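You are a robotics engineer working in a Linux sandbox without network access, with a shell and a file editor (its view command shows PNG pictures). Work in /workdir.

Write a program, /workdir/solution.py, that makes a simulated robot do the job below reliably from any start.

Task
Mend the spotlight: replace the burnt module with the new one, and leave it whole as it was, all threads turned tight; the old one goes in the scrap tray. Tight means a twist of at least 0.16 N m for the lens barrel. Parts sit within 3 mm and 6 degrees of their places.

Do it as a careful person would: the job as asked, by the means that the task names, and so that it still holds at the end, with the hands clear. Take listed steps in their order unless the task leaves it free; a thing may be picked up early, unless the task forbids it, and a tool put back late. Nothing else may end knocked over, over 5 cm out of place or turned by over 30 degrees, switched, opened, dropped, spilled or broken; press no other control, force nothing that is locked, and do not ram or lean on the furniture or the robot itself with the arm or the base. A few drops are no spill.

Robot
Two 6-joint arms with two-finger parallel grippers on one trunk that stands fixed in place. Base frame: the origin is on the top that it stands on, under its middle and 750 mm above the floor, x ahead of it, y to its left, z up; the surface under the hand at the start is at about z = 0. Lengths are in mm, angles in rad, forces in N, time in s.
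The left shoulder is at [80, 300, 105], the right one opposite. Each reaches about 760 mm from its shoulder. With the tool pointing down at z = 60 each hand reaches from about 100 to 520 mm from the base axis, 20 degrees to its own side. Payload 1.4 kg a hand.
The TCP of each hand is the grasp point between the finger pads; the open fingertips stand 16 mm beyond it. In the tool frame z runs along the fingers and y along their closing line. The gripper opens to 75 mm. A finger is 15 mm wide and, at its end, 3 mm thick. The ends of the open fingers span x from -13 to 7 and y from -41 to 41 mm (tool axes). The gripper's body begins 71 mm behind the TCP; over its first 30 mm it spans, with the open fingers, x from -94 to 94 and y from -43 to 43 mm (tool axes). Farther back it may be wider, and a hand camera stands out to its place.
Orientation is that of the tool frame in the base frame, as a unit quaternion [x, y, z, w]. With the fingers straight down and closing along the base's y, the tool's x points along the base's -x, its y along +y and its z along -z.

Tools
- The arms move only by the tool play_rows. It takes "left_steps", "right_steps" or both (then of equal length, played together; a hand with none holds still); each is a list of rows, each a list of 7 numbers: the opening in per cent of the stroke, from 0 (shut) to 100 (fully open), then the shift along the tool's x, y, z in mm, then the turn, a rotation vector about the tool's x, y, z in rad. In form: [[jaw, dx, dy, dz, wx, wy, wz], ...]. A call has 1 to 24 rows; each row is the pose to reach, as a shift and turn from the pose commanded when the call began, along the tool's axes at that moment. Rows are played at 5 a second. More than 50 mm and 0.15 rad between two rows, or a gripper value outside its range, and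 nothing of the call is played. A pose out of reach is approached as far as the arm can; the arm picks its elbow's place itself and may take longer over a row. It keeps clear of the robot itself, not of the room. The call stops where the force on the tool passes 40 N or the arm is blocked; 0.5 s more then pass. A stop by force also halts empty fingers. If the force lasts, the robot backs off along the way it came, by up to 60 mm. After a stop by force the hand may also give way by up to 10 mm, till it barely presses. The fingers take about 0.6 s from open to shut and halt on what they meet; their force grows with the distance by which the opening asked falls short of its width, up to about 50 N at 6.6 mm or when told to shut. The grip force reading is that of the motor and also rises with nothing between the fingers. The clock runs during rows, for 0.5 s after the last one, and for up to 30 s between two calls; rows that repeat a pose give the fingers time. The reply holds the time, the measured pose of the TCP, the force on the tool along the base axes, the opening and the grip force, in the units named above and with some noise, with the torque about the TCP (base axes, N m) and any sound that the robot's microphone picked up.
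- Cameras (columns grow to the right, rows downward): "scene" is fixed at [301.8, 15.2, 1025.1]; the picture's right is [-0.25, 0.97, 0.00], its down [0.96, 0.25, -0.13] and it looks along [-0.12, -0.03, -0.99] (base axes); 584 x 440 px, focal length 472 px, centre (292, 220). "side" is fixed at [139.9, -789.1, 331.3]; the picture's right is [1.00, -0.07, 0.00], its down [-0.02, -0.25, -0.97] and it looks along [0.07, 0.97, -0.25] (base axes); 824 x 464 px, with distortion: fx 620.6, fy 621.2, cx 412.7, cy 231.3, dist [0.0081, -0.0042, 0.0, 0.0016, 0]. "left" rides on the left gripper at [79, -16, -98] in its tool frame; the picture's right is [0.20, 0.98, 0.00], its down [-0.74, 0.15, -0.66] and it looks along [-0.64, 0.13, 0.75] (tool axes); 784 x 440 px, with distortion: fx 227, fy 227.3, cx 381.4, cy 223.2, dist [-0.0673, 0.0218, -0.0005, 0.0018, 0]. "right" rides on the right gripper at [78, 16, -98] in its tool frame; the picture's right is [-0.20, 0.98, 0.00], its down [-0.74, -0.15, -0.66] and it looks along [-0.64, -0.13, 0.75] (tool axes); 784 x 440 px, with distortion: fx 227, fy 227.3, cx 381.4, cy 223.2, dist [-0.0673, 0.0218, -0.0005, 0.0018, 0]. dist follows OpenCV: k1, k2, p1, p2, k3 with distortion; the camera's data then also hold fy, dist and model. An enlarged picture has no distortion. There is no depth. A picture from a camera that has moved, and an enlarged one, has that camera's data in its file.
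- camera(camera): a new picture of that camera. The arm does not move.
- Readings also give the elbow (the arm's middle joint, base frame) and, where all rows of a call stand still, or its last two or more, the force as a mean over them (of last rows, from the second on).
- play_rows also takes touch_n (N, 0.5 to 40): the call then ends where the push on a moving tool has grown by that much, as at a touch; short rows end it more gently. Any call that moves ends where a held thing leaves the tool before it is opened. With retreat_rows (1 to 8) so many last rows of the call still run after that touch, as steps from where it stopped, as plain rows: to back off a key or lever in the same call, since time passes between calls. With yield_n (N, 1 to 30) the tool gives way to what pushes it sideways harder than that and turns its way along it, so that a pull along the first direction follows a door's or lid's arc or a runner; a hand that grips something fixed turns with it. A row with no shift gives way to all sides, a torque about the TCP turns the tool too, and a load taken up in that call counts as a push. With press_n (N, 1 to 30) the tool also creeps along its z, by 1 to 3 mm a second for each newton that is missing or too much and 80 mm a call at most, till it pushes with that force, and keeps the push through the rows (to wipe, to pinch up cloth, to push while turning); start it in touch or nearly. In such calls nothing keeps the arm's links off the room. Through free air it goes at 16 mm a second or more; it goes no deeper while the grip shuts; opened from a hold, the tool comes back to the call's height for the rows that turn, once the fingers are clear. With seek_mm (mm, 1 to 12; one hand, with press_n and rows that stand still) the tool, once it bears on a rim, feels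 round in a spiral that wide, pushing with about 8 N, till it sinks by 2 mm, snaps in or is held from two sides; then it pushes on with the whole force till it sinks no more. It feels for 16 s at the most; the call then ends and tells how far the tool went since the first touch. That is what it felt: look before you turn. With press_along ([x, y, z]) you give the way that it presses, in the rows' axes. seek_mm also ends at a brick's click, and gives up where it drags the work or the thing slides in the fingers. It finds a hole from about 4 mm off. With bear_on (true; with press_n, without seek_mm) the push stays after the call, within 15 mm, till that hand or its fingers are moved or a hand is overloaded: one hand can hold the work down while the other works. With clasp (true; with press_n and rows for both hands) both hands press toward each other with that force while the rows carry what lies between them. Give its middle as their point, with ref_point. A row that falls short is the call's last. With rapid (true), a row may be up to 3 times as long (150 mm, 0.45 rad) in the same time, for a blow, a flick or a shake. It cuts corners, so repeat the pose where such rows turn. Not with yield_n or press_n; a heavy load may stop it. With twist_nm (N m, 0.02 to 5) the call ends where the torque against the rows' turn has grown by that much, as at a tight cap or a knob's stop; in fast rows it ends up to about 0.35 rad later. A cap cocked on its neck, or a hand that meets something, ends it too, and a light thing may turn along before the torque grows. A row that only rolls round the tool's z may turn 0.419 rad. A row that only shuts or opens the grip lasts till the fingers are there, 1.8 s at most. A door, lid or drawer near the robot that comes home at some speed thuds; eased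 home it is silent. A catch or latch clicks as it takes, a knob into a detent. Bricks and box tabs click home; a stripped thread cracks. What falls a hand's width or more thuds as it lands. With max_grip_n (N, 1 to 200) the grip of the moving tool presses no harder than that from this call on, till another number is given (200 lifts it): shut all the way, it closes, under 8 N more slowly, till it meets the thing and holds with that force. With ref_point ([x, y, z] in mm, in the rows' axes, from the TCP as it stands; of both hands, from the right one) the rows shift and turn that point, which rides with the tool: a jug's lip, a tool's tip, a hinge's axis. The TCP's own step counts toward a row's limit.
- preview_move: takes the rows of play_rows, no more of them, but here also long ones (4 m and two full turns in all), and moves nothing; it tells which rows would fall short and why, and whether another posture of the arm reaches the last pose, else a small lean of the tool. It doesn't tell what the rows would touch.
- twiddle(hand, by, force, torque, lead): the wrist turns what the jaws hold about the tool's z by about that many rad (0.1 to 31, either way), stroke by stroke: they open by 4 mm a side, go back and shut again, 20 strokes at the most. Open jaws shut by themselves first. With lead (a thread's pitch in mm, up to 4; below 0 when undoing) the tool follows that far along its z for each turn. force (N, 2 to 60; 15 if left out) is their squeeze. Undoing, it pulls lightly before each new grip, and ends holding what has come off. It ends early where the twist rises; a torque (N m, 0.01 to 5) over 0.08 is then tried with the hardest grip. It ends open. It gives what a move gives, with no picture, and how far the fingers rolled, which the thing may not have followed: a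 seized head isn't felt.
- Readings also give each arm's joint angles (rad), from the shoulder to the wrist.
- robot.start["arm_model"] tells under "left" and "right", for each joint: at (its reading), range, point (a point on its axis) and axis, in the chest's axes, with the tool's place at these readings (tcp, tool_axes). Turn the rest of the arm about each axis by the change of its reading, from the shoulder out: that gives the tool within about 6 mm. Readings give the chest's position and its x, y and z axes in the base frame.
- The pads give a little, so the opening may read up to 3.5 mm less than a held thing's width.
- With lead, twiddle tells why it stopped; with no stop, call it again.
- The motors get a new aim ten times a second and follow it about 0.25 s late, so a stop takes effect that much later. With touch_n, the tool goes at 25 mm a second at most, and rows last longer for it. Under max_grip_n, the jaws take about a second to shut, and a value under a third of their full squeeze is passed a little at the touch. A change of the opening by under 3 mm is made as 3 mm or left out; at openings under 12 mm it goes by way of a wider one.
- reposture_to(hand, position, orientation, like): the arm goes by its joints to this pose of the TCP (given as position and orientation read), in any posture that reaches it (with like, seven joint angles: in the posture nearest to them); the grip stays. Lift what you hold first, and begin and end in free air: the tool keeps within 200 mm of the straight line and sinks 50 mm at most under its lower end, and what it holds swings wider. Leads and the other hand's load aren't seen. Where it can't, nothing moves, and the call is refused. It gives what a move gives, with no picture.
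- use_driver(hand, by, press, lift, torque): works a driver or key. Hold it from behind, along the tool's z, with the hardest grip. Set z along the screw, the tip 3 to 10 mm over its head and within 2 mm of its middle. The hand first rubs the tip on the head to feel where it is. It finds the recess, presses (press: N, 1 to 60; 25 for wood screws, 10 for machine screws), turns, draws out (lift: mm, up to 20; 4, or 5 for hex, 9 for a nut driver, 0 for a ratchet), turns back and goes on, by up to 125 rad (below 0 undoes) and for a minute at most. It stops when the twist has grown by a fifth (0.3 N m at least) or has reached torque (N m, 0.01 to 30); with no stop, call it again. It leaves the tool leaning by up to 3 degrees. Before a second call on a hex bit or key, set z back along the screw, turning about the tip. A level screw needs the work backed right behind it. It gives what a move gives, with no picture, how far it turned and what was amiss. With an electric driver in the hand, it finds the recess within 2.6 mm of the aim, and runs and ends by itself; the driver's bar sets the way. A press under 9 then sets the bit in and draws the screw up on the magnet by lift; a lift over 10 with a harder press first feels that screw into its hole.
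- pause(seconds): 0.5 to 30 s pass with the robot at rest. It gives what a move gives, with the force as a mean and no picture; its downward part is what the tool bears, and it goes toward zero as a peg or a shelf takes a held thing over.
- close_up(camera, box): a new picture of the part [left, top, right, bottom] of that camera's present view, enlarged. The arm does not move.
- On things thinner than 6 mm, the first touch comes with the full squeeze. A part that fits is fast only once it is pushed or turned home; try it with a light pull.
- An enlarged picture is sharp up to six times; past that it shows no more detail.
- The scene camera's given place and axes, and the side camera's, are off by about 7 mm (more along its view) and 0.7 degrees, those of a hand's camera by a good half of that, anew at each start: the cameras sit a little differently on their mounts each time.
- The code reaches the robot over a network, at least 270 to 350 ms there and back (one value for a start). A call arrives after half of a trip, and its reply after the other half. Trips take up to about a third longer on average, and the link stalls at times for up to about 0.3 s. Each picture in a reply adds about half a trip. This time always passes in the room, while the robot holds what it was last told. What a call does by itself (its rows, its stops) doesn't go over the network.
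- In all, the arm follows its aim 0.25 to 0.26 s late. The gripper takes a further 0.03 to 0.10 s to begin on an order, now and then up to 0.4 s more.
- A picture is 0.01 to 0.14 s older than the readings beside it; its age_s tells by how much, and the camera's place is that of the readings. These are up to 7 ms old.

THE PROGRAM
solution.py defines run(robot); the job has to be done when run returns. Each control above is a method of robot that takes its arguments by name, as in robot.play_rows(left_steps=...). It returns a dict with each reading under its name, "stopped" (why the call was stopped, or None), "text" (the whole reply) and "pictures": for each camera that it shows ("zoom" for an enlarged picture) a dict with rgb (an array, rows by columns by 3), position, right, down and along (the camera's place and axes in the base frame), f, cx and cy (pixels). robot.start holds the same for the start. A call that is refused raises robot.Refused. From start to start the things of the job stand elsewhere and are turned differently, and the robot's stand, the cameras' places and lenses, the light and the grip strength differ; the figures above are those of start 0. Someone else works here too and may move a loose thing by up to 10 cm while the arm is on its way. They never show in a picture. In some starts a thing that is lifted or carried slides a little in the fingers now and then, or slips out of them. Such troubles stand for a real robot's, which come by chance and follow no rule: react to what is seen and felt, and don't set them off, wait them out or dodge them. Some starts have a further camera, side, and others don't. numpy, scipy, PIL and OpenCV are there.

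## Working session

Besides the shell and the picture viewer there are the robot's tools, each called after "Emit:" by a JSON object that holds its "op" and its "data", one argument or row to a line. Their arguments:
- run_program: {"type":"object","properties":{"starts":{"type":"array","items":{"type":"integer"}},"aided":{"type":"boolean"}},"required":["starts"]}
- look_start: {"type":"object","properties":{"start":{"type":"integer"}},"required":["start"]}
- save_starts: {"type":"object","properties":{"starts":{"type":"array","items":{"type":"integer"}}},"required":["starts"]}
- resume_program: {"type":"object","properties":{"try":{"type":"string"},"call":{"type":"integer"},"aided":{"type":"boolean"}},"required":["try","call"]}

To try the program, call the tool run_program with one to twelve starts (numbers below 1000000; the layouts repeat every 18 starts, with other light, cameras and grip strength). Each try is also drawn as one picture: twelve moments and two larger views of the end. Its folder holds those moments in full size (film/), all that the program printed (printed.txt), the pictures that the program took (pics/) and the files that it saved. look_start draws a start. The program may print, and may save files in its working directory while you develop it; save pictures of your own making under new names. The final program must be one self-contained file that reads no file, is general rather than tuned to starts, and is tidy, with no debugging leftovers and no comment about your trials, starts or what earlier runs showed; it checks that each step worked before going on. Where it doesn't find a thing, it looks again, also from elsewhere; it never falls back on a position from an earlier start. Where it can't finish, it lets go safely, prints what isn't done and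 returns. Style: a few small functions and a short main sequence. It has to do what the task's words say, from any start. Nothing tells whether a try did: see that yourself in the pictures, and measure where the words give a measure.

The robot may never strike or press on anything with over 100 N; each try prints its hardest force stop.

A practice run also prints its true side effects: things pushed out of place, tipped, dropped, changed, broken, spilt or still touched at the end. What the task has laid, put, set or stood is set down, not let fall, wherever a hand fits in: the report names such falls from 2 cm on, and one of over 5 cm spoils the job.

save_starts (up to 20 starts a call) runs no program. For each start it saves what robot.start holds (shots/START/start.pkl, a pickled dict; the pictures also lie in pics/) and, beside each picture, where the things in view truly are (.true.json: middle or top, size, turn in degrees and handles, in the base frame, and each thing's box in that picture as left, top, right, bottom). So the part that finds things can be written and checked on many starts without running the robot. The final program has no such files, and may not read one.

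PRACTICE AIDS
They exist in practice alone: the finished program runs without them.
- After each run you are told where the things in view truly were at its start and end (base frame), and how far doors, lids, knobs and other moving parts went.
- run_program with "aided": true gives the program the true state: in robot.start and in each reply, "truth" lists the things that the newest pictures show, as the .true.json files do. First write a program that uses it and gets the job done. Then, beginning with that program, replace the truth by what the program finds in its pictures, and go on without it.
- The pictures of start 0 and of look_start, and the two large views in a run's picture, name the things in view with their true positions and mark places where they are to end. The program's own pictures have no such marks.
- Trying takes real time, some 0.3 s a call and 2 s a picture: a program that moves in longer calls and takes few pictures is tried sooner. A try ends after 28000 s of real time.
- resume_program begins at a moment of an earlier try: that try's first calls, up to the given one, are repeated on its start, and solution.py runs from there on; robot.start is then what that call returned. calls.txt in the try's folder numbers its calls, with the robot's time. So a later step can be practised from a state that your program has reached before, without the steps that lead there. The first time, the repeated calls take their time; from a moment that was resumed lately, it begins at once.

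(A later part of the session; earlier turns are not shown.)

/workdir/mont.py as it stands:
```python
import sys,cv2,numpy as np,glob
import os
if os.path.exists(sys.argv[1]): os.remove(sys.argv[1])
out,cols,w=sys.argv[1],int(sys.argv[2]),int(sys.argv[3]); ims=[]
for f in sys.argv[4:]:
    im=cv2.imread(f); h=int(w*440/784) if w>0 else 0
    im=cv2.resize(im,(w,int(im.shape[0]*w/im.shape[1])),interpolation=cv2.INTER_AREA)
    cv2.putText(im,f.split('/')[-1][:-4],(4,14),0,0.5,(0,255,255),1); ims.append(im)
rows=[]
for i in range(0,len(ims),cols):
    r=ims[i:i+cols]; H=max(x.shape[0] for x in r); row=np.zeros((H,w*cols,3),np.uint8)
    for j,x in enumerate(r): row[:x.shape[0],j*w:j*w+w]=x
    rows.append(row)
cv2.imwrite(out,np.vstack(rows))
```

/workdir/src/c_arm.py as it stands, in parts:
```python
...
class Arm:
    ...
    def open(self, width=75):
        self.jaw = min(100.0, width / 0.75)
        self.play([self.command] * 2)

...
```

```bash
cd /workdir && tail -32 runs/025_start106/dev.txt | head -26 | cut -c1-250; echo; n=$(grep -n "TROUBLE" runs/025_start3/dev.txt | head -1 | cut -d: -f1); grep -nE "STEP|TROUBLE|sweep" runs/025_start3/dev.txt; grep -E "see lens barrel" runs/025_start3/dev.txt | cut -c1-30,70-200 | awk 'NR<40'
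```

```text
[100 683s]    play l 2  p [366.9  53.   99.9] lag [ 1.2  1.9 -2.8] [ 0.3  0.  -0.6] F [-1.1, 0.5, 0.3] Mz 0.0 open 75.1
[100 687s]    play l 15  p [365.1  53.5 100.5] lag [ 0.7 -1.6 -0.7] [0.5 0.1 0.1] F [-0.4, 1.1, -0.2] Mz -0.03 open 75.1
[100 690s]    play l 2 {'max_grip_n': 25} p [366.7  50.  101.1] lag [-0.9  1.9 -1.2] [1.  0.3 0.1] F [-1.4, 1.2, -0.6] Mz -0.02 open 53.2
[100 696s]    play l 24 {'twist_nm': 0.3} p [367.3  51.4 100.5] lag [-1.2  2.2 -2.2] [-0.1  0.  -0.8] F [0.1, -0.2, 2.8] Mz 0.04 open 53.2
[100 701s]    play l 24 {'twist_nm': 0.3} p [367.7  51.8 100.1] lag [-0.2  2.9 -3.1] [ 0.5  0.4 -0.8] F [-0.5, 0.4, -0.3] Mz 0.02 open 53.2
[100 704s]    play l 7 {'twist_nm': 0.3} p [367.7  51.7 100. ] lag [ 0.2  3.2 -3.4] [ 0.9  0.4 -1. ] F [-0.6, 1.1, 0.0] Mz 0.05 open 53.2
[101 704s] fix 0.96 [0.2 0.3 0.1] [-0.   0.1 -0. ]
[101 704s] see lens barrel 0.92 [ 0.1  0.  -0.5] [ 0.1 -0.  -0. ] at [ 0.1 -0.3 62.5] [ -0.   -0.1 -17. ] TRUE [359.0, 42.0] yaw -7.0 tilt 0 z 63.0
[101 706s]    play l 2  p [367.7  52.3  99.6] lag [ 0.4  2.9 -3. ] [ 0.7  0.3 -0.6] F [-0.3, -0.5, 0.2] Mz 0.05 open 75.1
[101 709s]    play l 15  p [365.7  53.  100. ] lag [ 0.  -1.1 -0.7] [ 0.5 -0.1  0.1] F [-1.2, 1.4, -0.7] Mz 0.0 open 75.1
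[101 712s]    play l 2 {'max_grip_n': 25} p [366.4  50.6 100.2] lag [-0.7  1.3 -0.8] [0.8 0.1 0.2] F [0.5, -0.1, 0.9] Mz -0.06 open 53.2
[101 718s]    play l 24 {'twist_nm': 0.3} p [367.   51.9  99.4] lag [-1.   1.8 -1.6] [ 0.   0.1 -0.7] F [1.8, -0.9, 2.7] Mz 0.02 open 53.2
[101 725s]    play l 24 {'twist_nm': 0.3} p [367.8  52.2  99.1] lag [-0.4  2.6 -2.6] [ 0.3  0.4 -2.1] F [0.6, -0.5, 0.2] Mz 0.24 open 53.2
[101 727s]    play l 7 {'twist_nm': 0.3} p [368.   52.3  99.1] lag [-0.1  2.6 -2.9] [ 0.6  0.3 -2.3] F [-0.7, -0.4, -0.1] Mz 0.24 open 53.2
[102 727s] fix 0.96 [-0.2  0.1 -0. ] [-0.1  0.   0.1]
[102 727s] see lens barrel 0.90 [-0.1  0.  -0.4] [ 0.   0.1 -0. ] at [ 0.1 -0.2 62.1] [  0.  -0. -17.] TRUE [359.0, 42.0] yaw -95.0 tilt 0 z 62.0
[102 729s]    play l 2  p [366.8  54.2  97.6] lag [ 1.   0.8 -1.7] [ 0.   0.  -0.8] F [-1.9, 0.7, -0.3] Mz 0.02 open 75.1
[102 733s]    play l 15  p [364.8  52.8 100.1] lag [ 1.  -0.9 -1.3] [ 0.5 -0.2  0.2] F [-1.3, 0.5, -0.9] Mz -0.02 open 75.1
[102 736s]    play l 2 {'max_grip_n': 25} p [365.9  50.3 100.8] lag [-0.2  1.6 -1.9] [0.5 0.1 0.1] F [-0.5, 0.7, -0.6] Mz -0.03 open 53.2
[102 737s]    play l 24 {'twist_nm': 0.3} p [366.   50.5 100.7] lag [-2.2  3.2 -3.4] [ -3.1   0.7 -40.6] F [0.8, -0.8, -0.5] Mz -0.07 open 53.2 stopped in row 3 (left hand): the torque grew by the amount asked; the commanded pose is now the measured 
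[103 737s] fix 0.91 [ 1.3  1.5 -0.6] [-0.   0.4 -0.2]
[103 737s] see lens barrel 0.92 [0.2 0.3 0. ] [ 0.  -0.1  0. ] at [ 0.2  0.1 62.1] [  0.1  -0.1 -17. ] TRUE [359.0, 42.0] yaw -95.0 tilt 0 z 62.0
[103 739s]    play l 2  p [367.2  52.  100. ] lag [0.1 0.  0.1] [-0.  -0.  -1.1] F [0.6, -1.2, 1.0] Mz 0.28 open 53.2
[103 740s]    play l 2  p [366.8  51.5 100. ] lag [0.5 0.4 0.1] [ 0.1  0.  -2.1] F [0.6, -0.9, 0.8] Mz 0.37 open 53.2
[103 742s]    play l 2  p [366.8  52.8  99.8] lag [ 0.6 -0.8  0.3] [-0.3 -0.2 -0.5] F [0.6, -0.1, 0.6] Mz -0.01 open 75.1
[103 742s] STEP scrap burnt module

1:[0 0s] STEP take_off lens barrel
10:[1 10s] sweep [-7.1  47.91]
290:[56 414s] TROUBLE the lens barrel's thread does not come to its end
298:[56 425s] sweep [-7.1  47.91]
394:[80 554s] STEP take_off reflector cup
428:[89 596s] STEP scrap burnt module
472:[100 656s] STEP put_on new module
519:[113 718s] STEP put_on reflector cup
583:[125 797s] STEP screw_on lens barrel
624:[135 848s] sweep [84.56 -7.11]
726:[154 1050s] STEP scrap burnt module
[5 25s] see lens barrel 0.99 [.2 -0.  62. ] [-0.  -0.2  0. ] TRUE [207.0, -152.0] yaw -27.0 tilt 0 z 62.0
[6 28s] see lens barrel 1.00 [ 0.  62.1] [-0.  -0.3  0. ] TRUE [207.0, -152.0] yaw -27.0 tilt 0 z 62.0
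[7 32s] see lens barrel 0.96 [.2 -0.1 62.1] [-0.  -0.2 -0. ] TRUE [207.0, -152.0] yaw -27.0 tilt 0 z 62.0
[8 44s] see lens barrel 0.88 [.1  0.1 62.4] [-0.  -0.1 -0. ] TRUE [207.0, -152.0] yaw 26.0 tilt 0 z 63.0
[9 54s] see lens barrel 0.86 [ 0.1 62.7] [-0. -0. -0.] TRUE [207.0, -152.0] yaw 81.0 tilt 0 z 63.0
[10 63s] see lens barrel 0.89 0.1  0.1 63.1] [ 0.1 -0.1 -0. ] TRUE [207.0, -152.0] yaw 135.0 tilt 0 z 63.0
[11 74s] see lens barrel 0.90 0.1  0.1 63.4] [-0.  -0.1 -0. ] TRUE [206.0, -152.0] yaw -169.0 tilt 0 z 63.0
[12 84s] see lens barrel 0.87   0.  63.6] [-0.  0. -0.] TRUE [207.0, -152.0] yaw -115.0 tilt 0 z 64.0
[13 94s] see lens barrel 0.90 .1 63.9] [ 0. -0.  0.] TRUE [207.0, -152.0] yaw -60.0 tilt 0 z 64.0
[14 104s] see lens barrel 0.880.1 64.3] [0. 0. 0.] TRUE [207.0, -152.0] yaw -6.0 tilt 0 z 64.0
[15 114s] see lens barrel 0.890.1 64.6] [-0. -0.  0.] TRUE [207.0, -152.0] yaw 49.0 tilt 0 z 65.0
[16 124s] see lens barrel 0.881  0.1 64.9] [ 0.1 -0.   0. ] TRUE [207.0, -152.0] yaw 103.0 tilt 0 z 65.0
[17 134s] see lens barrel 0.91 0.1  0.1 65.2] [0.1 0.  0. ] TRUE [207.0, -152.0] yaw 158.0 tilt 0 z 65.0
[18 144s] see lens barrel 0.88 0.1  0.1 65.5] [ 0. -0. -0.] TRUE [207.0, -152.0] yaw -147.0 tilt 0 z 66.0
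[19 154s] see lens barrel 0.871  0.1 65.8] [ 0. -0. -0.] TRUE [207.0, -152.0] yaw -92.0 tilt 0 z 66.0
[20 164s] see lens barrel 0.881  0.1 66.1] [ 0. -0. -0.] TRUE [206.0, -152.0] yaw -38.0 tilt 0 z 66.0
[21 174s] see lens barrel 0.881  0.1 66.4] [ 0. -0. -0.] TRUE [206.0, -152.0] yaw 16.0 tilt 0 z 66.0
[22 184s] see lens barrel 0.86 66.7] [ 0.1 -0.  -0. ] TRUE [207.0, -152.0] yaw 71.0 tilt 0 z 67.0
[23 194s] see lens barrel 0.88 0.1  0.  67. ] [-0.  -0.1  0. ] TRUE [206.0, -152.0] yaw 125.0 tilt 0 z 67.0
[24 196s] see lens barrel 0.880.1 67. ] [-0. -0. -0.] TRUE [207.0, -152.0] yaw 125.0 tilt 0 z 67.0
[25 208s] see lens barrel 0.871  0.1 67.3] [ 0.  -0.1  0. ] TRUE [207.0, -152.0] yaw 180.0 tilt 0 z 67.0
[26 210s] see lens barrel 0.871  0.1 67.3] [0. 0. 0.] TRUE [207.0, -152.0] yaw 180.0 tilt 0 z 67.0
[27 221s] see lens barrel 0.891  0.1 67.6] [ 0.1 -0.   0. ] TRUE [207.0, -152.0] yaw -125.0 tilt 0 z 68.0
[28 223s] see lens barrel 0.89 0.1  0.1 67.6] [-0.  0.  0.] TRUE [207.0, -152.0] yaw -125.0 tilt 0 z 68.0
[29 234s] see lens barrel 0.871  0.1 67.9] [ 0.1 -0.1 -0. ] TRUE [206.0, -152.0] yaw -71.0 tilt 0 z 68.0
[30 236s] see lens barrel 0.880.1 67.9] [ 0.1 -0.  -0. ] TRUE [207.0, -152.0] yaw -71.0 tilt 0 z 68.0
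[31 247s] see lens barrel 0.871 -0.3 68.9] [ 0.1 -0.  -0. ] TRUE [206.0, -153.0] yaw -16.0 tilt 0 z 69.0
[32 249s] see lens barrel 0.89-0.1 -0.5 70.6] [-0.  -0.   0.7] TRUE [206.0, -153.0] yaw -16.0 tilt 0 z 71.0
[33 261s] see lens barrel 0.86 0.1  0.1 70.1] [ 0.1 -0.   0.7] TRUE [206.0, -152.0] yaw 37.0 tilt 0 z 70.0
[34 262s] see lens barrel 0.85-0.5 -0.5 70.7] [-0.   0.1  0.7] TRUE [206.0, -153.0] yaw 37.0 tilt 0 z 71.0
[35 274s] see lens barrel 0.87 0.2 -0.5 70.5] [-0.  -0.4  0.7] TRUE [206.0, -153.0] yaw 92.0 tilt 0 z 70.0
[36 276s] see lens barrel 0.87-0.6 -1.  72.6] [-0.1 -0.2  0.3] TRUE [206.0, -153.0] yaw 92.0 tilt 0 z 73.0
[37 287s] see lens barrel 0.85 0.4  0.  70.1] [ 1.7 -1.3 -0.4] TRUE [206.0, -153.0] yaw 147.0 tilt 2 z 69.0
[38 289s] see lens barrel 0.85-0.3 -1.3 72.1] [ 1.5 -1.  -0.4] TRUE [205.0, -154.0] yaw 147.0 tilt 2 z 71.0
[39 300s] see lens barrel 0.86 0.  -0.5 70.1] [ 0.3 -0.  -0.4] TRUE [206.0, -153.0] yaw -159.0 tilt 0 z 70.0
[40 302s] see lens barrel 0.85-0.1 -0.6 71.5] [ 1.  -0.2 -0.4] TRUE [206.0, -153.0] yaw -159.0 tilt 1 z 71.0
[41 313s] see lens barrel 0.85 0.4 -0.4 70.5] [ 0.4 -0.2 -0.4] TRUE [207.0, -153.0] yaw -105.0 tilt 0 z 70.0
[42 315s] see lens barrel 0.86 0.  -0.5 71.7] [ 0.3 -0.1 -0.4] TRUE [206.0, -153.0] yaw -105.0 tilt 0 z 72.0
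[43 326s] see lens barrel 0.87 0.1 -0.3 69.7] [-0.  -0.1 -0.4] TRUE [206.0, -153.0] yaw -51.0 tilt 0 z 70.0
```

```bash
cd /workdir && grep -nE "STEP|TROUBLE|plan|find (refl|lens)" runs/025_start108/dev.txt | cut -c1-200 | head -48; grep -E -B3 "TROUBLE the part slipped" runs/025_start108/dev.txt | cut -c1-250
```

```text
1:[0 0s] STEP take_off lens barrel
7:[0 7s] plan lens barrel [(0.58, 'left', -59, 20), (0.55, 'left', -74, 20), (0.55, 'left', -44, 20)]
98:[20 171s] TROUBLE the part slipped from the left hand
105:[20 182s] find lens barrel 0.14623554 [ 46. 232.   0.] [73.75 74.95 74.69] next 0.12644967
106:[20 182s] plan lens barrel [(0.74, 'left', -74, 20), (0.73, 'left', -44, 20), (0.72, 'left', -89, 20)]
118:[22 200s] plan lens barrel [(0.73, 'left', -59, 20), (0.73, 'left', -44, 20), (0.71, 'left', -74, 20)]
167:[36 274s] STEP take_off reflector cup
172:[36 279s] find lens barrel 0.95055705 [340. 126.   0.] [75.64 78.76 78.82] next 0.10812743
173:[36 279s] plan reflector cup [(0.68, 'left', -59, 20), (0.65, 'left', -74, 20), (0.65, 'left', -44, 20)]
194:[42 306s] TROUBLE the part slipped from the left hand
200:[42 313s] find lens barrel 0.7551978 [344. 128.   0.] [77.09 79.91 80.26] next 0.10735579
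201:[42 313s] find reflector cup 0.73803 [292.  86.   0.] [63.69 71.01 67.64] next 0.19349284
202:[42 313s] plan reflector cup [(0.76, 'left', -59, 20), (0.72, 'left', -74, 20), (0.69, 'left', -29, 20)]
208:[44 322s] plan reflector cup [(0.51, 'left', -84, 20), (0.3, 'left', -84, 10), (0.16, 'left', -99, 10)]
216:[46 349s] find reflector cup 0.6905786 [310.  62.   0.] [58.32 63.43 61.63] next 0.33956823
217:[46 349s] plan reflector cup [(-0.36, 'left', -134, 10)]
222:[47 359s] plan reflector cup [(-0.39, 'left', 3, 10)]
247:[52 400s] TROUBLE the reflector cup is not where it should be
254:[52 413s] find lens barrel 0.78918856 [344. 128.   0.] [75.62 78.86 78.82] next 0.106335536
255:[52 413s] find reflector cup 0.7562948 [292.  86.   0.] [64.22 72.07 68.23] next 0.16804177
256:[52 413s] STEP scrap burnt module
260:[52 413s] find lens barrel 0.8086134 [344. 128.   0.] [75.38 78.37 78.46] next 0.10635866
261:[52 413s] find reflector cup 0.7546721 [292.  86.   0.] [64.02 71.96 68.25] next 0.145674
262:[52 413s] plan burnt module [(0.6, 'left', -104, 20), (0.6, 'left', -89, 20), (0.6, 'left', -74, 20)]
298:[62 467s] STEP put_on new module
303:[62 473s] find lens barrel 0.81009924 [344. 128.   0.] [75.38 78.35 78.48] next 0.10625933
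305:[62 473s] find reflector cup 0.76108783 [292.  86.   0.] [64.06 71.85 68.26] next 0.17041929
309:[64 481s] plan new module [(0.64, 'right', 1, 20), (0.61, 'right', -14, 20), (0.61, 'right', 106, 20)]
318:[66 500s] plan new module [(0.71, 'right', 98, 20), (0.71, 'right', -22, 20), (0.69, 'right', -37, 20)]
359:[77 553s] STEP put_on reflector cup
364:[77 561s] find lens barrel 0.7980213 [344. 128.   0.] [75.28 78.09 78.15] next 0.104760185
366:[77 561s] find reflector cup 0.7610867 [292.  86.   0.] [63.86 71.64 67.97] next 0.15537374
367:[77 561s] TROUBLE no hand can get at the reflector cup
371:[77 566s] find lens barrel 0.7919726 [344. 128.   0.] [75.1  78.21 78.52] next 0.108633235
373:[77 566s] find reflector cup 0.75370765 [292.  86.   0.] [64.12 71.99 68.37] next 0.14808057
374:[77 566s] plan new module [(0.66, 'right', 93, 20), (0.66, 'right', 78, 20), (0.65, 'right', 63, 20)]
381:[79 576s] TROUBLE no hand can get at the reflector cup
387:[79 589s] find lens barrel 0.8006949 [344. 128.   0.] [75.5  78.56 78.6 ] next 0.10896577
389:[79 589s] find reflector cup 0.7588808 [292.  86.   0.] [63.69 71.52 67.88] next 0.14763641
390:[79 589s] plan new module [(0.79, 'right', 63, 20), (0.78, 'right', 78, 20), (0.76, 'left', -59, 20)]
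397:[81 599s] TROUBLE no hand can get at the reflector cup
403:[81 611s] find lens barrel 0.82716167 [344. 128.   0.] [75.03 78.17 78.26] next 0.10978092
405:[81 611s] find reflector cup 0.76064134 [292.  86.   0.] [63.78 71.85 68.05] next 0.16451415
406:[81 611s] plan new module [(0.76, 'left', -89, 20), (0.75, 'right', 63, 20), (0.74, 'right', 108, 20)]
413:[83 622s] TROUBLE no hand can get at the reflector cup
419:[83 634s] find lens barrel 0.8128059 [344. 128.   0.] [75.   78.08 78.15] next 0.107359335
421:[83 634s] find reflector cup 0.7592049 [292.  86.   0.] [63.87 71.82 67.96] next 0.16153036
422:[83 634s] plan new module [(0.97, 'left', -104, 20), (0.94, 'left', -89, 20), (0.94, 'left', -119, 20)]
[20 168s] fix 0.92 [0.  0.1 0.2] [ 0.1 -0.1 -0.1]
[20 168s] see lens barrel 0.82 [-0.8  1.5  5.1] [ 0.5  0.3 -0.1] at [-1.1  1.5 73.5] [ 0.1  0.4 -0.1] TRUE [234.0, 19.0] yaw -50.0 tilt 0 z 73.0
[20 171s]    play l 10  p [225.2  27.2 172.1] lag [-0.2 -1.6 16.2] [0.1 0.1 0.1] F [1.1, -0.6, 0.1] Mz 0.0 open 38.3 stopped in row 8 (left hand): the held thing left the tool; the commanded pose is now the measured one
[20 171s] TROUBLE the part slipped from the left hand
--
[42 303s] fix 0.96 [-0.5 -0.1 -0.4] [ 0.1 -0.1  0.1]
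[42 303s] see reflector cup 0.97 [0. 0. 0.] [-0.  -0.1  0. ] at [ -0.8   2.6 113.1] [-0.  -0.1  0.1] TRUE [234.0, 20.0] yaw -67.0 tilt 0 z 113.0
[42 306s]    play l 18  p [350.7 173.3 134.4] lag [ 39.9 194.4 -67.5] [ 0.5 -0.2 35.3] F [-0.7, -0.9, 0.1] Mz -0.03 open 24.9 heard: thud stopped in row 9 (left hand): the held thing left the tool; the commanded pose is now the measured one
[42 306s] TROUBLE the part slipped from the left hand
```

View /workdir/runs/025_start108/film.png

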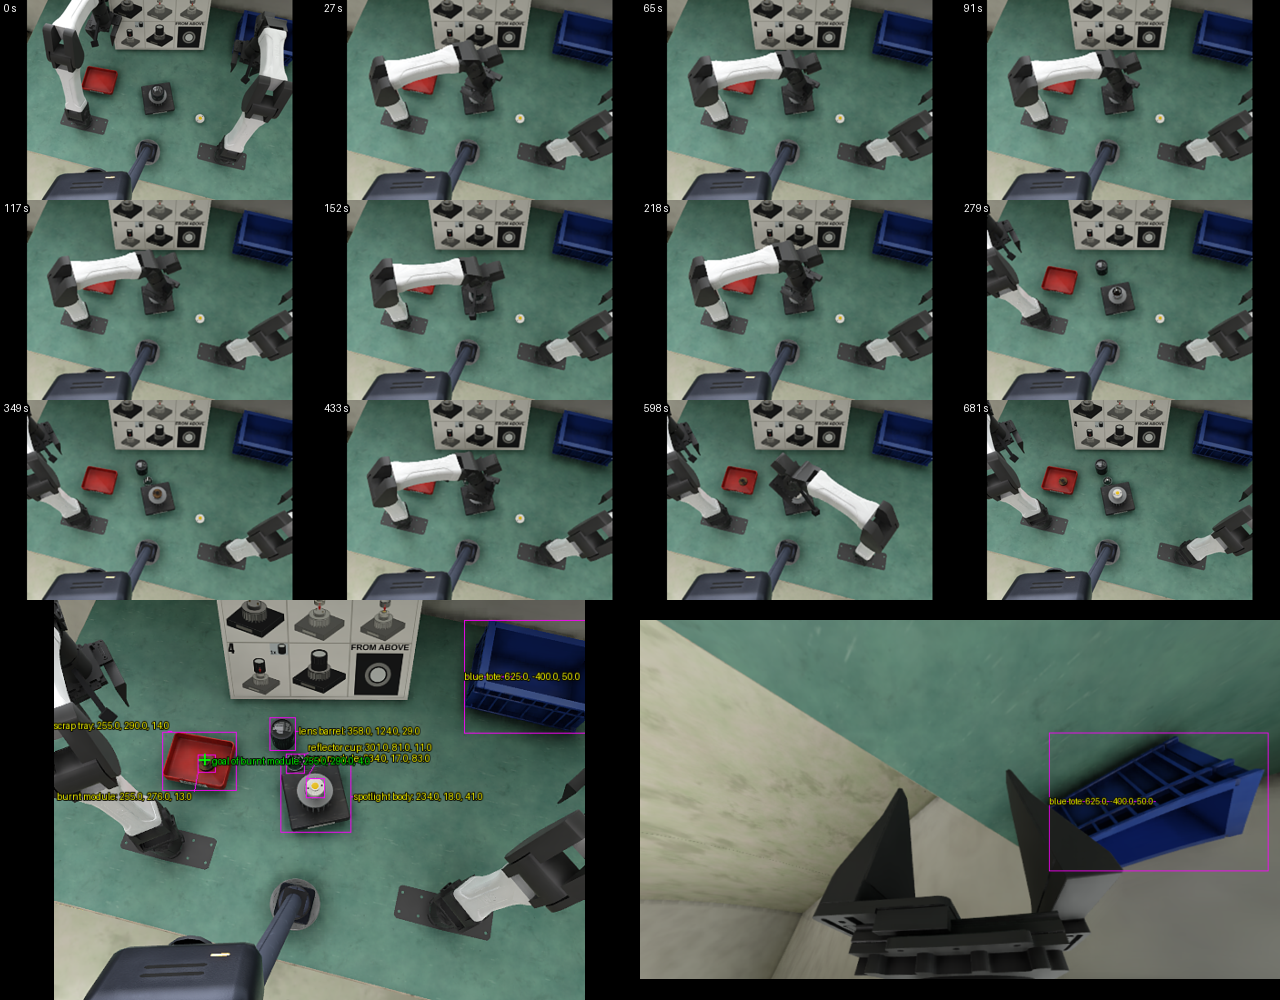

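```bash
cd /workdir && sed -n 200,248p runs/025_start108/dev.txt | cut -c1-215; cd runs/025_start108; python3 ../../mont.py /workdir/v/a.png 3 520 p043.jpg p044.jpg p045.jpg p046.jpg p047.jpg p048.jpg
```

```text
[42 313s] find lens barrel 0.7551978 [344. 128.   0.] [77.09 79.91 80.26] next 0.10735579
[42 313s] find reflector cup 0.73803 [292.  86.   0.] [63.69 71.01 67.64] next 0.19349284
[42 313s] plan reflector cup [(0.76, 'left', -59, 20), (0.72, 'left', -74, 20), (0.69, 'left', -29, 20)]
[42 316s]    play l 2  p [264.2 466.2 161.7] lag [1.9 0.3 0.6] [-0.4  0.1  0.2] F [0.6, -1.9, 0.5] Mz 0.01 open 61.8
[42 322s]    play l 24  p [223.9  30.5 143.2] lag [ 0.8 -4.4 -0.5] [ 0.2 -0.  -0.6] F [0.1, 1.1, -0.5] Mz 0.02 open 61.8
[43 322s] fix 0.93 [-1.8 15.4 -4.8] [ 2.2 -0.1 -3.7]
[44 322s] fix 0.93 [-0.  -0.1 -0. ] [ 0.  -0.  -0.1]
[44 322s] see reflector cup 0.50 [  0.9   1.4 -25.4] [5.4 2.6 0.5] at [ 0.9  1.4 59.6] [5.4 2.6 0.5] TRUE [301.0, 78.0] yaw -57.0 tilt 0 z 0.0
[44 322s] plan reflector cup [(0.51, 'left', -84, 20), (0.3, 'left', -84, 10), (0.16, 'left', -99, 10)]
[44 326s]    play l 2  p [222.   45.5 138.5] lag [ 0.8 -4.1 -0.6] [ 0.3 -0.1 -0.6] F [0.1, 1.3, -0.1] Mz 0.0 open 61.8
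[44 330s]    play l 20  p [351.6 175.1  91.6] lag [-0.1 -0.1 -4.3] [-0.3  0.4 -0.1] F [1.0, -0.7, 1.5] Mz -0.01 open 61.8
[45 330s] see reflector cup 0.47 [-9.4 -3.8 37.4] [ 0.2 -1.  -1.9]  TRUE [301.0, 78.0] yaw -57.0 tilt 0 z 0.0
[45 337s]    play l 24  p [265.9 455.8 138.9] lag [1.2 1.4 0.6] [-0.1  0.1  0.8] F [-0.3, -0.2, -1.1] Mz 0.02 open 61.8
[45 339s]    play l 4  p [258.7 466.1 159. ] lag [-0.   1.3  0.8] [-0.2  0.4  0.7] F [-0.8, -1.0, -0.9] Mz 0.01 open 61.8
[45 343s]    play r 19  p [ 290.8 -231.2  180.9] lag [-1.5  2.  -0.9] [ 0.4 -0.3  0.8] F [0.5, 0.0, -0.3] Mz -0.01 open 75.1
[46 349s]    play r 19  p [ 258.3 -465.5  159.3] lag [ 0.6 -2.1  0.7] [-0.1  0.3 -0.3] F [0.0, 0.8, -0.4] Mz 0.0 open 75.1
[46 349s] find reflector cup 0.6905786 [310.  62.   0.] [58.32 63.43 61.63] next 0.33956823
[46 349s] plan reflector cup [(-0.36, 'left', -134, 10)]
[46 350s]    play l 2  p [258.9 466.6 159.3] lag [-0.1  0.8  0.5] [-0.3  0.3  0.6] F [-0.6, -1.1, -0.5] Mz -0.02 open 61.8
[46 356s]    play l 24  p [292.7 181.8 140.8] lag [-2.1 -1.  -1.3] [-0.2  0.3 -1. ] F [1.0, -1.3, 0.2] Mz 0.03 open 61.8
[46 359s]    play l 11  p [312.7  62.4  93.3] lag [-0.9  1.3 -6. ] [ 0.3  0.6 -0.2] F [0.1, 0.1, 1.1] Mz 0.02 open 61.8
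[47 359s] see reflector cup 0.99 [-10.3  22.2  -2.3] [-0.8 -0.4 -2.9]  TRUE [301.0, 78.0] yaw -57.0 tilt 0 z 0.0
[47 359s] plan reflector cup [(-0.39, 'left', 3, 10)]
[47 361s]    play l 2  p [312.7  62.5  93.1] lag [-0.9  1.2 -5.8] [ 0.3  0.6 -0.2] F [0.5, -0.8, -0.2] Mz 0.02 open 61.8
[47 366s]    play l 24  p [296.4  82.3 105.4] lag [ 0.7  1.6 -0.2] [-0.1 -0.7  0.4] F [1.0, -0.5, 0.9] Mz 0.03 open 61.8
[47 368s]    play l 2  p [295.4  82.6  88.3] lag [ 1.7  1.3 -1. ] [ 0.  -0.5  0.5] F [1.4, -2.1, 0.5] Mz 0.02 open 61.8
[48 368s] see reflector cup 0.78 [-6.   1.4  0.6] [0.4 0.8 0.5]  TRUE [301.0, 78.0] yaw -57.0 tilt 0 z 0.0
[48 372s]    play l 13  p [292.   85.9  46.5] lag [ 0.5  1.3 -3.5] [ 0.3 -0.1  0.2] F [0.1, 0.1, 0.1] Mz 0.0 open 61.8
[49 372s] see reflector cup 0.77 [-1.5 -0.3 -0.2] [ 0. -0.  0.]  TRUE [301.0, 78.0] yaw -57.0 tilt 0 z 0.0
[49 376s]    play l 7  p [291.1  85.5  28.5] lag [-1.2  1.2 -7.8] [ 0.6  0.4 -0.1] F [-1.2, -1.1, 2.2] Mz 0.02 open 61.5
[50 376s] see reflector cup 0.74 [-0.9 -0.1 -0.4] [ 0.1  0.2 -0. ]  TRUE [301.0, 78.0] yaw -57.0 tilt 0 z 0.0
[50 379s]    play l 8  p [288.1  85.9  24.3] lag [ -0.5   0.4 -12.4] [ 0.8  0.6 -0.1] F [-1.0, -0.4, 5.8] Mz 0.09 open 61.5
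[50 381s]    play l 4  p [288.3  86.1  23.9] lag [ -0.2  -0.5 -15.2] [ 0.9  0.7 -0.3] F [-2.9, 1.4, 7.8] Mz 0.18 open 61.5
[50 382s]    play l 4  p [288.1  86.2  23.8] lag [  0.4  -1.3 -18.1] [ 0.9  0.9 -0.4] F [-2.7, 0.6, 10.3] Mz 0.22 open 61.8
[50 384s]    play l 4  p [288.3  86.4  23. ] lag [  0.7  -2.4 -20.1] [ 0.7  1.  -0.6] F [-4.2, 2.0, 11.8] Mz 0.26 open 61.8
[50 386s]    play l 3  p [287.9  85.9  22.6] lag [  1.4  -2.8 -22. ] [ 0.3  1.  -0.9] F [-3.9, 1.0, 13.4] Mz 0.26 open 61.8
[50 387s]    play l 3  p [288.4  86.2  22.5] lag [  1.6  -3.8 -23.9] [ 0.   1.1 -1.1] F [-4.4, 2.7, 13.8] Mz 0.33 open 61.8
[50 388s]    play l 3  p [288.4  86.3  22.4] lag [  1.9  -4.6 -25.8] [-0.3  1.1 -1.3] F [-5.0, 2.0, 16.1] Mz 0.37 open 61.8
[50 390s]    play l 3  p [288.8  86.9  22.3] lag [  1.8  -6.1 -27.5] [-0.5  1.1 -1.7] F [-5.4, 0.9, 16.6] Mz 0.46 open 61.8
[50 391s]    play l 3  p [288.6  86.6  22.1] lag [  2.   -7.1 -29.2] [-0.8  1.  -2. ] F [-5.9, 3.0, 16.8] Mz 0.42 open 61.8
[50 393s]    play l 3  p [288.5  86.4  22. ] lag [  2.2  -8.  -30.8] [-1.1  1.  -2.3] F [-6.3, 2.1, 20.3] Mz 0.52 open 61.8
[50 394s]    play l 3  p [288.5  86.4  21.8] lag [  2.5  -8.9 -32.2] [-1.3  1.  -2.5] F [-5.6, 2.9, 20.8] Mz 0.51 open 61.8
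[50 396s]    play l 3  p [288.5  86.2  21.7] lag [  2.7  -9.6 -33.5] [-1.5  1.  -2.8] F [-7.2, 3.4, 21.1] Mz 0.53 open 61.8
[50 397s]    play l 3  p [288.6  86.7  22.7] lag [  1.2  -5.4 -17.8] [-0.9  0.6 -1.5] F [-4.4, 0.5, 11.7] Mz 0.34 open 61.8
[50 400s]    play l 2 {'max_grip_n': 8} p [286.7  87.3  19.7] lag [  3.1  -5.9 -14.7] [-1.1  0.1 -0.6] F [-3.8, 1.4, 9.6] Mz 0.14 open 39.7
[51 400s] see reflector cup 0.55 [-0.   2.3 -0.3] [-0.1  0.1  0.7]  TRUE [301.0, 81.0] yaw -58.0 tilt 0 z 0.0
[52 400s] see reflector cup 0.50 [-0.   2.4 -0.2] [ 0.1  0.1 -0. ]  TRUE [301.0, 81.0] yaw -58.0 tilt 0 z 0.0
[52 400s] TROUBLE the reflector cup is not where it should be
[52 405s]    play l 2  p [288.1  88.6  19.1] lag [  1.7  -7.2 -14.1] [-1.5  0.5 -0.6] F [-2.4, 0.4, 7.6] Mz 0.14 open 55.4
```

View /workdir/v/a.png

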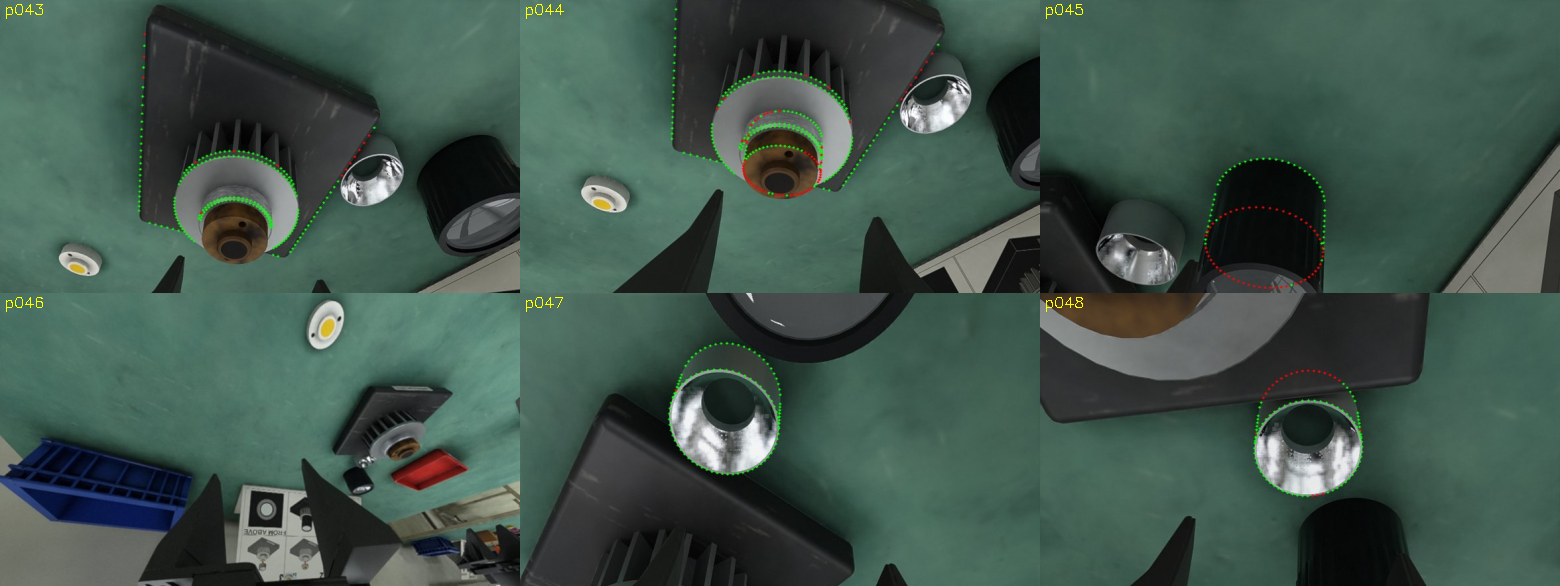

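```bash
cd /workdir && for s in 16 104 105 107 110 112; do echo == $s; grep -E -B2 "TROUBLE" runs/025_start$s/dev.txt | cut -c1-200 | grep -v TROUB; done; python3 - <<'EOF'
import re,glob,numpy as np
rows=[]
for f in glob.glob('/workdir/runs/025_*/dev.txt')+glob.glob('/workdir/runs/02[34]_*/printed.txt'):
    if any(k in f for k in('025_start108','024_start3/','024_start16')): continue
    for l in open(f):
        m=re.search(r"play [lr] (\d+)  p \[([^]]*)\] lag \[([^]]*)\].* F \[([^]]*)\]",l)
        if m and 'stopped' not in l and 'reach' not in l: rows.append([*map(float,m[3].split()),*map(float,m[4].split(',')),f,l])
A=np.array([r[:6] for r in rows]); print(len(A)); print(np.percentile(A,[0,.1,1,50,99,99.9,100],axis=0).round(1))
for r in sorted(rows,key=lambda r:r[2])[:6]: print(r[6][14:28],r[7][:150].strip())
for r in sorted(rows,key=lambda r:-r[5])[:6]: print(r[6][14:28],r[7][:150].strip())
EOF
```

```text
== 16
[59 387s]    play l 24  p [200.9  91.8  87.3] lag [ 0.3  2.7 -1.3] [0.  0.1 0.2] F [-0.3, -0.6, 1.1] Mz -0.03 open 62.3
[60 387s] see reflector cup 0.22 [60.5 11.2  0.8] [  0.1 -11.7   8.3]  TRUE [245.0, 127.0] yaw -174.0 tilt 0 z 0.0
== 104
[49 318s] see new module 0.00 [-3.  -1.9  9.2] [  0.4  -2.2 -34.9]  TRUE [284.0, -244.0] yaw 142.0 tilt 0 z 0.0
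[50 318s] see new module 0.41 [  4.  -28.   37.1] [-20.   -3.8  23.4]  TRUE [284.0, -244.0] yaw 142.0 tilt 0 z 0.0
== 105
[66 392s] fix 0.92 [0. 0. 0.] [0. 0. 0.]
[66 392s] see reflector cup 0.57 [ -3.3  -3.5 -20.7] [-6.8  9.1 -0.2] at [ 1.6 -1.  66.4] [ -8.7   4.9 -43.1] TRUE [388.0, -142.0] yaw -168.0 tilt 13 z 83.0
--
[67 410s] see reflector cup 0.31 [ -7.4 -10.   15.4] [-0.4 -2.2 -0.3]  TRUE [258.0, -15.0] yaw -141.0 tilt 14 z 48.0
[68 410s] see reflector cup 0.35 [-4.8 -4.4  8.2] [-3.9  3.  -0. ]  TRUE [258.0, -15.0] yaw -141.0 tilt 14 z 48.0
== 107
[60 367s] see reflector cup 0.00 [ 0.  0. -0.] [-0. -0.  0.]  TRUE [417.0, 76.0] yaw -13.0 tilt 0 z 0.0
[61 367s] see reflector cup 0.12 [ 0.5  6.8 28.7] [ 0.2 -8.   2.4]  TRUE [417.0, 76.0] yaw -13.0 tilt 0 z 0.0
== 110
[50 333s] see new module 0.00 [0. 0. 0.] [  0.3  -0.5 -50. ]  TRUE [285.0, -190.0] yaw -99.0 tilt 0 z 0.0
[51 333s] see new module 0.03 [ 3.2 21.1 39.7] [ -0.6 -14.3  52.2]  TRUE [285.0, -190.0] yaw -99.0 tilt 0 z 0.0
== 112
[32 227s] see reflector cup 0.24 [-11.1   2.8  10. ] [ 1.9  1.2 -0.9]  TRUE [288.0, -361.0] yaw -147.0 tilt 21 z 37.0
[33 227s] see reflector cup 0.32 [11.5  2.5 21.6] [-2.2 -6.4  2.5]  TRUE [288.0, -361.0] yaw -147.0 tilt 21 z 37.0
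[33 236s]    play r 13  p [ 258.1 -463.6  160.9] lag [ 0.7 -3.6 -1.3] [ 0.7 -0.2  0.1] F [0.3, 0.0, -0.2] Mz -0.01 open 8.8 heard: thud stopped in row 12 (right hand): the held thing left the tool; th
6365
[[-12.   -7.3 -10.1  -3.6  -3.4  -8.4]
 [ -5.5  -6.2  -8.6  -2.8  -2.5  -6. ]
 [ -3.9  -4.2  -6.8  -2.   -1.8  -2.5]
 [  0.2   0.    0.3  -0.2   0.   -0.3]
 [  4.4   4.2   9.5   1.5   1.9   1.4]
 [  6.8   5.8  12.5   2.    2.8   2.7]
 [  7.2   6.6  13.8   3.1   3.8   4. ]]
023_start42/pr [40 259s]    play r 5  p [240.9 165.3  73.4] lag [  5.4   0.3 -10.1] [-0.8 -0.4 -0.8] F [0.6, 0.8, 0.1] Mz 0.01 open 37.0
024_start13/pr [44 286s]    play r 13  p [ 469.3 -117.7   96.6] lag [-1.3  2.  -9.1] [0.6 0.7 0.2] F [-0.3, -0.8, 0.6] Mz -0.04 open 60.1
025_start112/d [46 316s]    play r 14  p [329.6  14.2  96.3] lag [ 1.2  0.  -8.9] [-0.4  0.2  0.1] F [-0.1, 0.5, 0.2] Mz -0.01 open 59.9
024_start9/pri [45 328s]    play r 23  p [366.5 -85.3  96.4] lag [-0.4 -0.2 -8.9] [-0.3  0.3 -0. ] F [-0.6, -0.5, 0.8] Mz 0.01 open 60.5
024_start13/pr [45 288s]    play r 2  p [ 469.3 -117.8   96.4] lag [-1.3  2.1 -8.9] [0.6 0.7 0.2] F [-0.5, 0.1, 0.5] Mz -0.02 open 60.1
025_start107/d [73 435s]    play l 4  p [186.  -32.8 102.2] lag [-0.8 -1.  -8.8] [ 0.4  0.2 -0.4] F [0.5, -0.2, -0.1] Mz 0.0 open 75.0
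023_start12/pr [49 334s]    play r 2  p [ 207.5 -146.9   22.4] lag [-3.6 -0.5 -1.5] [-0.3  0.4  0.2] F [0.1, 1.0, 4.0] Mz -0.01 open 60.1
025_start106/d [54 352s]    play r 4  p [ 244.  -197.1   21.5] lag [-1.8 -1.3 -1.4] [-0.7  0.2  0.2] F [-0.6, 0.1, 3.7] Mz 0.03 open 59.9
025_start106/d [58 370s]    play r 14  p [372.5  51.1 101.1] lag [-8.4  0.  -1.7] [-0.4  1.7  0.2] F [1.7, 2.6, 3.4] Mz -0.05 open 37.3
024_start5/pri [64 416s]    play r 4  p [ 401.3 -166.1   14.3] lag [-0.4 -0.3 -4.9] [0.4 0.5 0.1] F [-1.2, -0.5, 3.4] Mz -0.02 open 61.9
023_start3/pri [50 342s]    play l 2  p [169.6  17.4  24.9] lag [ 1.5 -1.  -1.7] [-0.6 -0.3 -0.2] F [0.6, -0.7, 3.1] Mz 0.03 open 60.3
025_start16/de [55 348s]    play r 10  p [370.5  44.5 102.8] lag [-1.6  0.9  1.4] [ 0.4  0.3 -0.2] F [1.1, 3.3, 2.9] Mz 0.02 open 37.5
```

```bash
cd /workdir && grep -E -B12 -A22 "TROUBLE" runs/025_start105/dev.txt | grep -v "find " | cut -c1-200 | sed -n 1,48p; python3 mont.py v/a.png 3 520 runs/025_start105/p06{5,6,8}.jpg runs/025_start112/p03{1,2,3}.jpg
```

```text
[63 386s] see reflector cup 0.88 [-0.1 -0.   0. ] [0. 0. 0.] at [ 0.1 -1.3 94.7] [ -0.2   0.2 -43.2] TRUE [384.0, -145.0] yaw -168.0 tilt 0 z 94.0
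[63 386s]    miss [-0.1  1.3  2.3] [ 0.1 -0.2  0.2]
[63 388s]    play r 3  p [ 384.1 -138.1  118.3] lag [1.4 3.8 6.8] [ 0.9 -1.4  0.4] F [1.5, 0.9, 0.5] Mz -0.01 open 38.5
[63 389s]    play r 2  p [ 383.8 -137.1  118.4] lag [1.3 3.4 7. ] [ 0.8 -1.5  0.4] F [1.0, -0.5, -0.5] Mz 0.01 open 38.5
[64 389s] fix 0.95 [ 0.2  0.  -0.4] [-0.1 -0.  -0. ]
[64 389s] see reflector cup 0.91 [0. 0. 0.] [ 0. -0. -0.] at [ 0.4  0.3 96.4] [  0.1   0.  -43.1] TRUE [384.0, -144.0] yaw -167.0 tilt 0 z 96.0
[64 389s]    miss [-0.4 -0.3  0.6] [-0.1  0.   0.1]
[64 392s]    play r 17 {'touch_n': 5} p [ 388.2 -135.1  108.1] lag [ -2.8   1.5 -29.5] [0.2 0.1 0.4] F [0.0, -0.3, 1.2] Mz 0.01 open 38.5 stopped in row 9 (right hand): the force on the tool changed b
[65 392s] fix 0.97 [-0.3  0.   0.5] [0.1 0.  0. ]
[65 392s] see reflector cup 0.44 [ 0.2 -1.  -6. ] [-0.8  1.4 -0.2] at [ 5.1  1.5 81.1] [ -0.1  -0.1 -43.2] TRUE [388.0, -142.0] yaw -168.0 tilt 13 z 83.0
[66 392s] fix 0.92 [0. 0. 0.] [0. 0. 0.]
[66 392s] see reflector cup 0.57 [ -3.3  -3.5 -20.7] [-6.8  9.1 -0.2] at [ 1.6 -1.  66.4] [ -8.7   4.9 -43.1] TRUE [388.0, -142.0] yaw -168.0 tilt 13 z 83.0
[66 392s] TROUBLE the reflector cup is not where it should be
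[66 401s]    play r 21  p [ 257.6 -466.6  160.6] lag [ 1.3 -0.7 -0.5] [ 0.  -0.3 -0.6] F [-0.9, 0.8, -1.2] Mz 0.0 open 38.5
[66 408s]    play r 24  p [257.3 -19.9 121.7] lag [ 3.2  1.6 -8.4] [-0.5 -0.5 -0.4] F [0.3, -0.5, 0.6] Mz 0.0 open 38.5
[66 410s]    play r 3  p [257.8 -18.6  73.1] lag [ 2.7  0.3 -6.5] [-0.4 -0.4 -0.5] F [0.4, 0.9, 0.4] Mz -0.02 open 38.5
[67 410s] see reflector cup 0.31 [ -7.4 -10.   15.4] [-0.4 -2.2 -0.3]  TRUE [258.0, -15.0] yaw -141.0 tilt 14 z 48.0
[68 410s] see reflector cup 0.35 [-4.8 -4.4  8.2] [-3.9  3.  -0. ]  TRUE [258.0, -15.0] yaw -141.0 tilt 14 z 48.0
[68 410s] TROUBLE the reflector cup is not where it should be
[68 419s]    play r 24  p [ 261.  -465.4  159.5] lag [-2.  -2.   0.5] [-0.1 -0.4 -0.8] F [-0.5, 1.8, -1.6] Mz 0.01 open 38.5
[68 420s]    play r 2  p [ 261.2 -465.6  159.5] lag [-2.2 -1.8  0.5] [-0.1 -0.4 -0.7] F [-0.7, 0.7, -0.7] Mz 0.01 open 38.5
[68 427s]    play r 24  p [255.  -20.6  96.8] lag [ 5.5  2.3 -6.8] [-0.3 -0.5 -0.4] F [0.7, 0.2, 0.2] Mz 0.05 open 38.5
[68 428s]    play r 2  p [254.9 -20.   71.5] lag [ 5.6  1.7 -4.9] [-0.2 -0.4 -0.3] F [0.0, -0.1, 0.5] Mz 0.0 open 38.5
[69 428s] see reflector cup 0.27 [-7.3 -5.6 12.7] [ 1.2 -1.   0.7]  TRUE [256.0, -17.0] yaw -141.0 tilt 14 z 46.0
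[70 428s] see reflector cup 0.95 [-1.7 -2.7  2. ] [-11.7   8.   -0.5]  TRUE [256.0, -17.0] yaw -141.0 tilt 14 z 46.0
[70 428s]    miss [ 7.5  4.3 -6.9] [11.5 -8.5  0.2]
[70 432s]    play r 7  p [258.2 -19.2  58.8] lag [6.9 1.3 0.4] [ 0.7 -1.2 -0.3] F [1.3, 0.6, -0.1] Mz 0.0 open 38.5
[70 434s]    play r 4  p [259.  -19.   60.9] lag [7.1 0.7 2.1] [ 0.8 -1.3 -0.1] F [-0.1, 1.1, -0.2] Mz -0.01 open 38.5
[71 434s] see reflector cup 1.00 [-0.2 -0.1  0. ] [-0.2  0.3 -0. ]  TRUE [259.0, -14.0] yaw -141.0 tilt 1 z 43.0
[71 434s]    miss [ 0.8 -0.4  3.2] [ 0.6 -0.7  0.2]
[71 439s]    play r 24 {'touch_n': 5} p [261.3 -18.7  17.6] lag [  4.8   0.4 -25.5] [-0.4 -0.2 -0.3] F [-1.3, 0.1, -0.2] Mz 0.01 open 38.5 stopped in row 20 (right hand): the force on the tool changed
[72 439s] see reflector cup 1.00 [-0.3 -0.4  0.4] [-1.   0.8 -0. ]  TRUE [263.0, -14.0] yaw -140.0 tilt 0 z 0.0
[72 441s]    play r 2  p [261.1 -19.7  16.8] lag [0.2 1.  0.8] [ 0.4 -0.2  0.1] F [-0.6, 0.1, 0.8] Mz 0.0 open 55.5
[72 442s]    play r 3  p [259.7 -20.9  41.8] lag [1.6 2.2 5.5] [ 1.2 -0.8 -0. ] F [0.0, 0.2, -0.6] Mz 0.01 open 55.5
[73 442s] see reflector cup 0.97 [-0.1  0.5  0.2] [ 0.2  0.1 -0. ]  TRUE [263.0, -14.0] yaw -140.0 tilt 0 z 0.0
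[73 448s]    play r 24  p [ 272.1 -447.6  127.6] lag [ 0.6 -1.9 -4.1] [ 0.7 -0.2 -0.4] F [-0.8, 0.8, 0.7] Mz 0.01 open 55.5
[73 450s]    play r 5  p [ 259.6 -464.5  162. ] lag [-0.6 -2.9 -2. ] [ 0.8 -0.2 -0.4] F [-1.4, 0.3, -1.5] Mz 0.03 open 55.5
```

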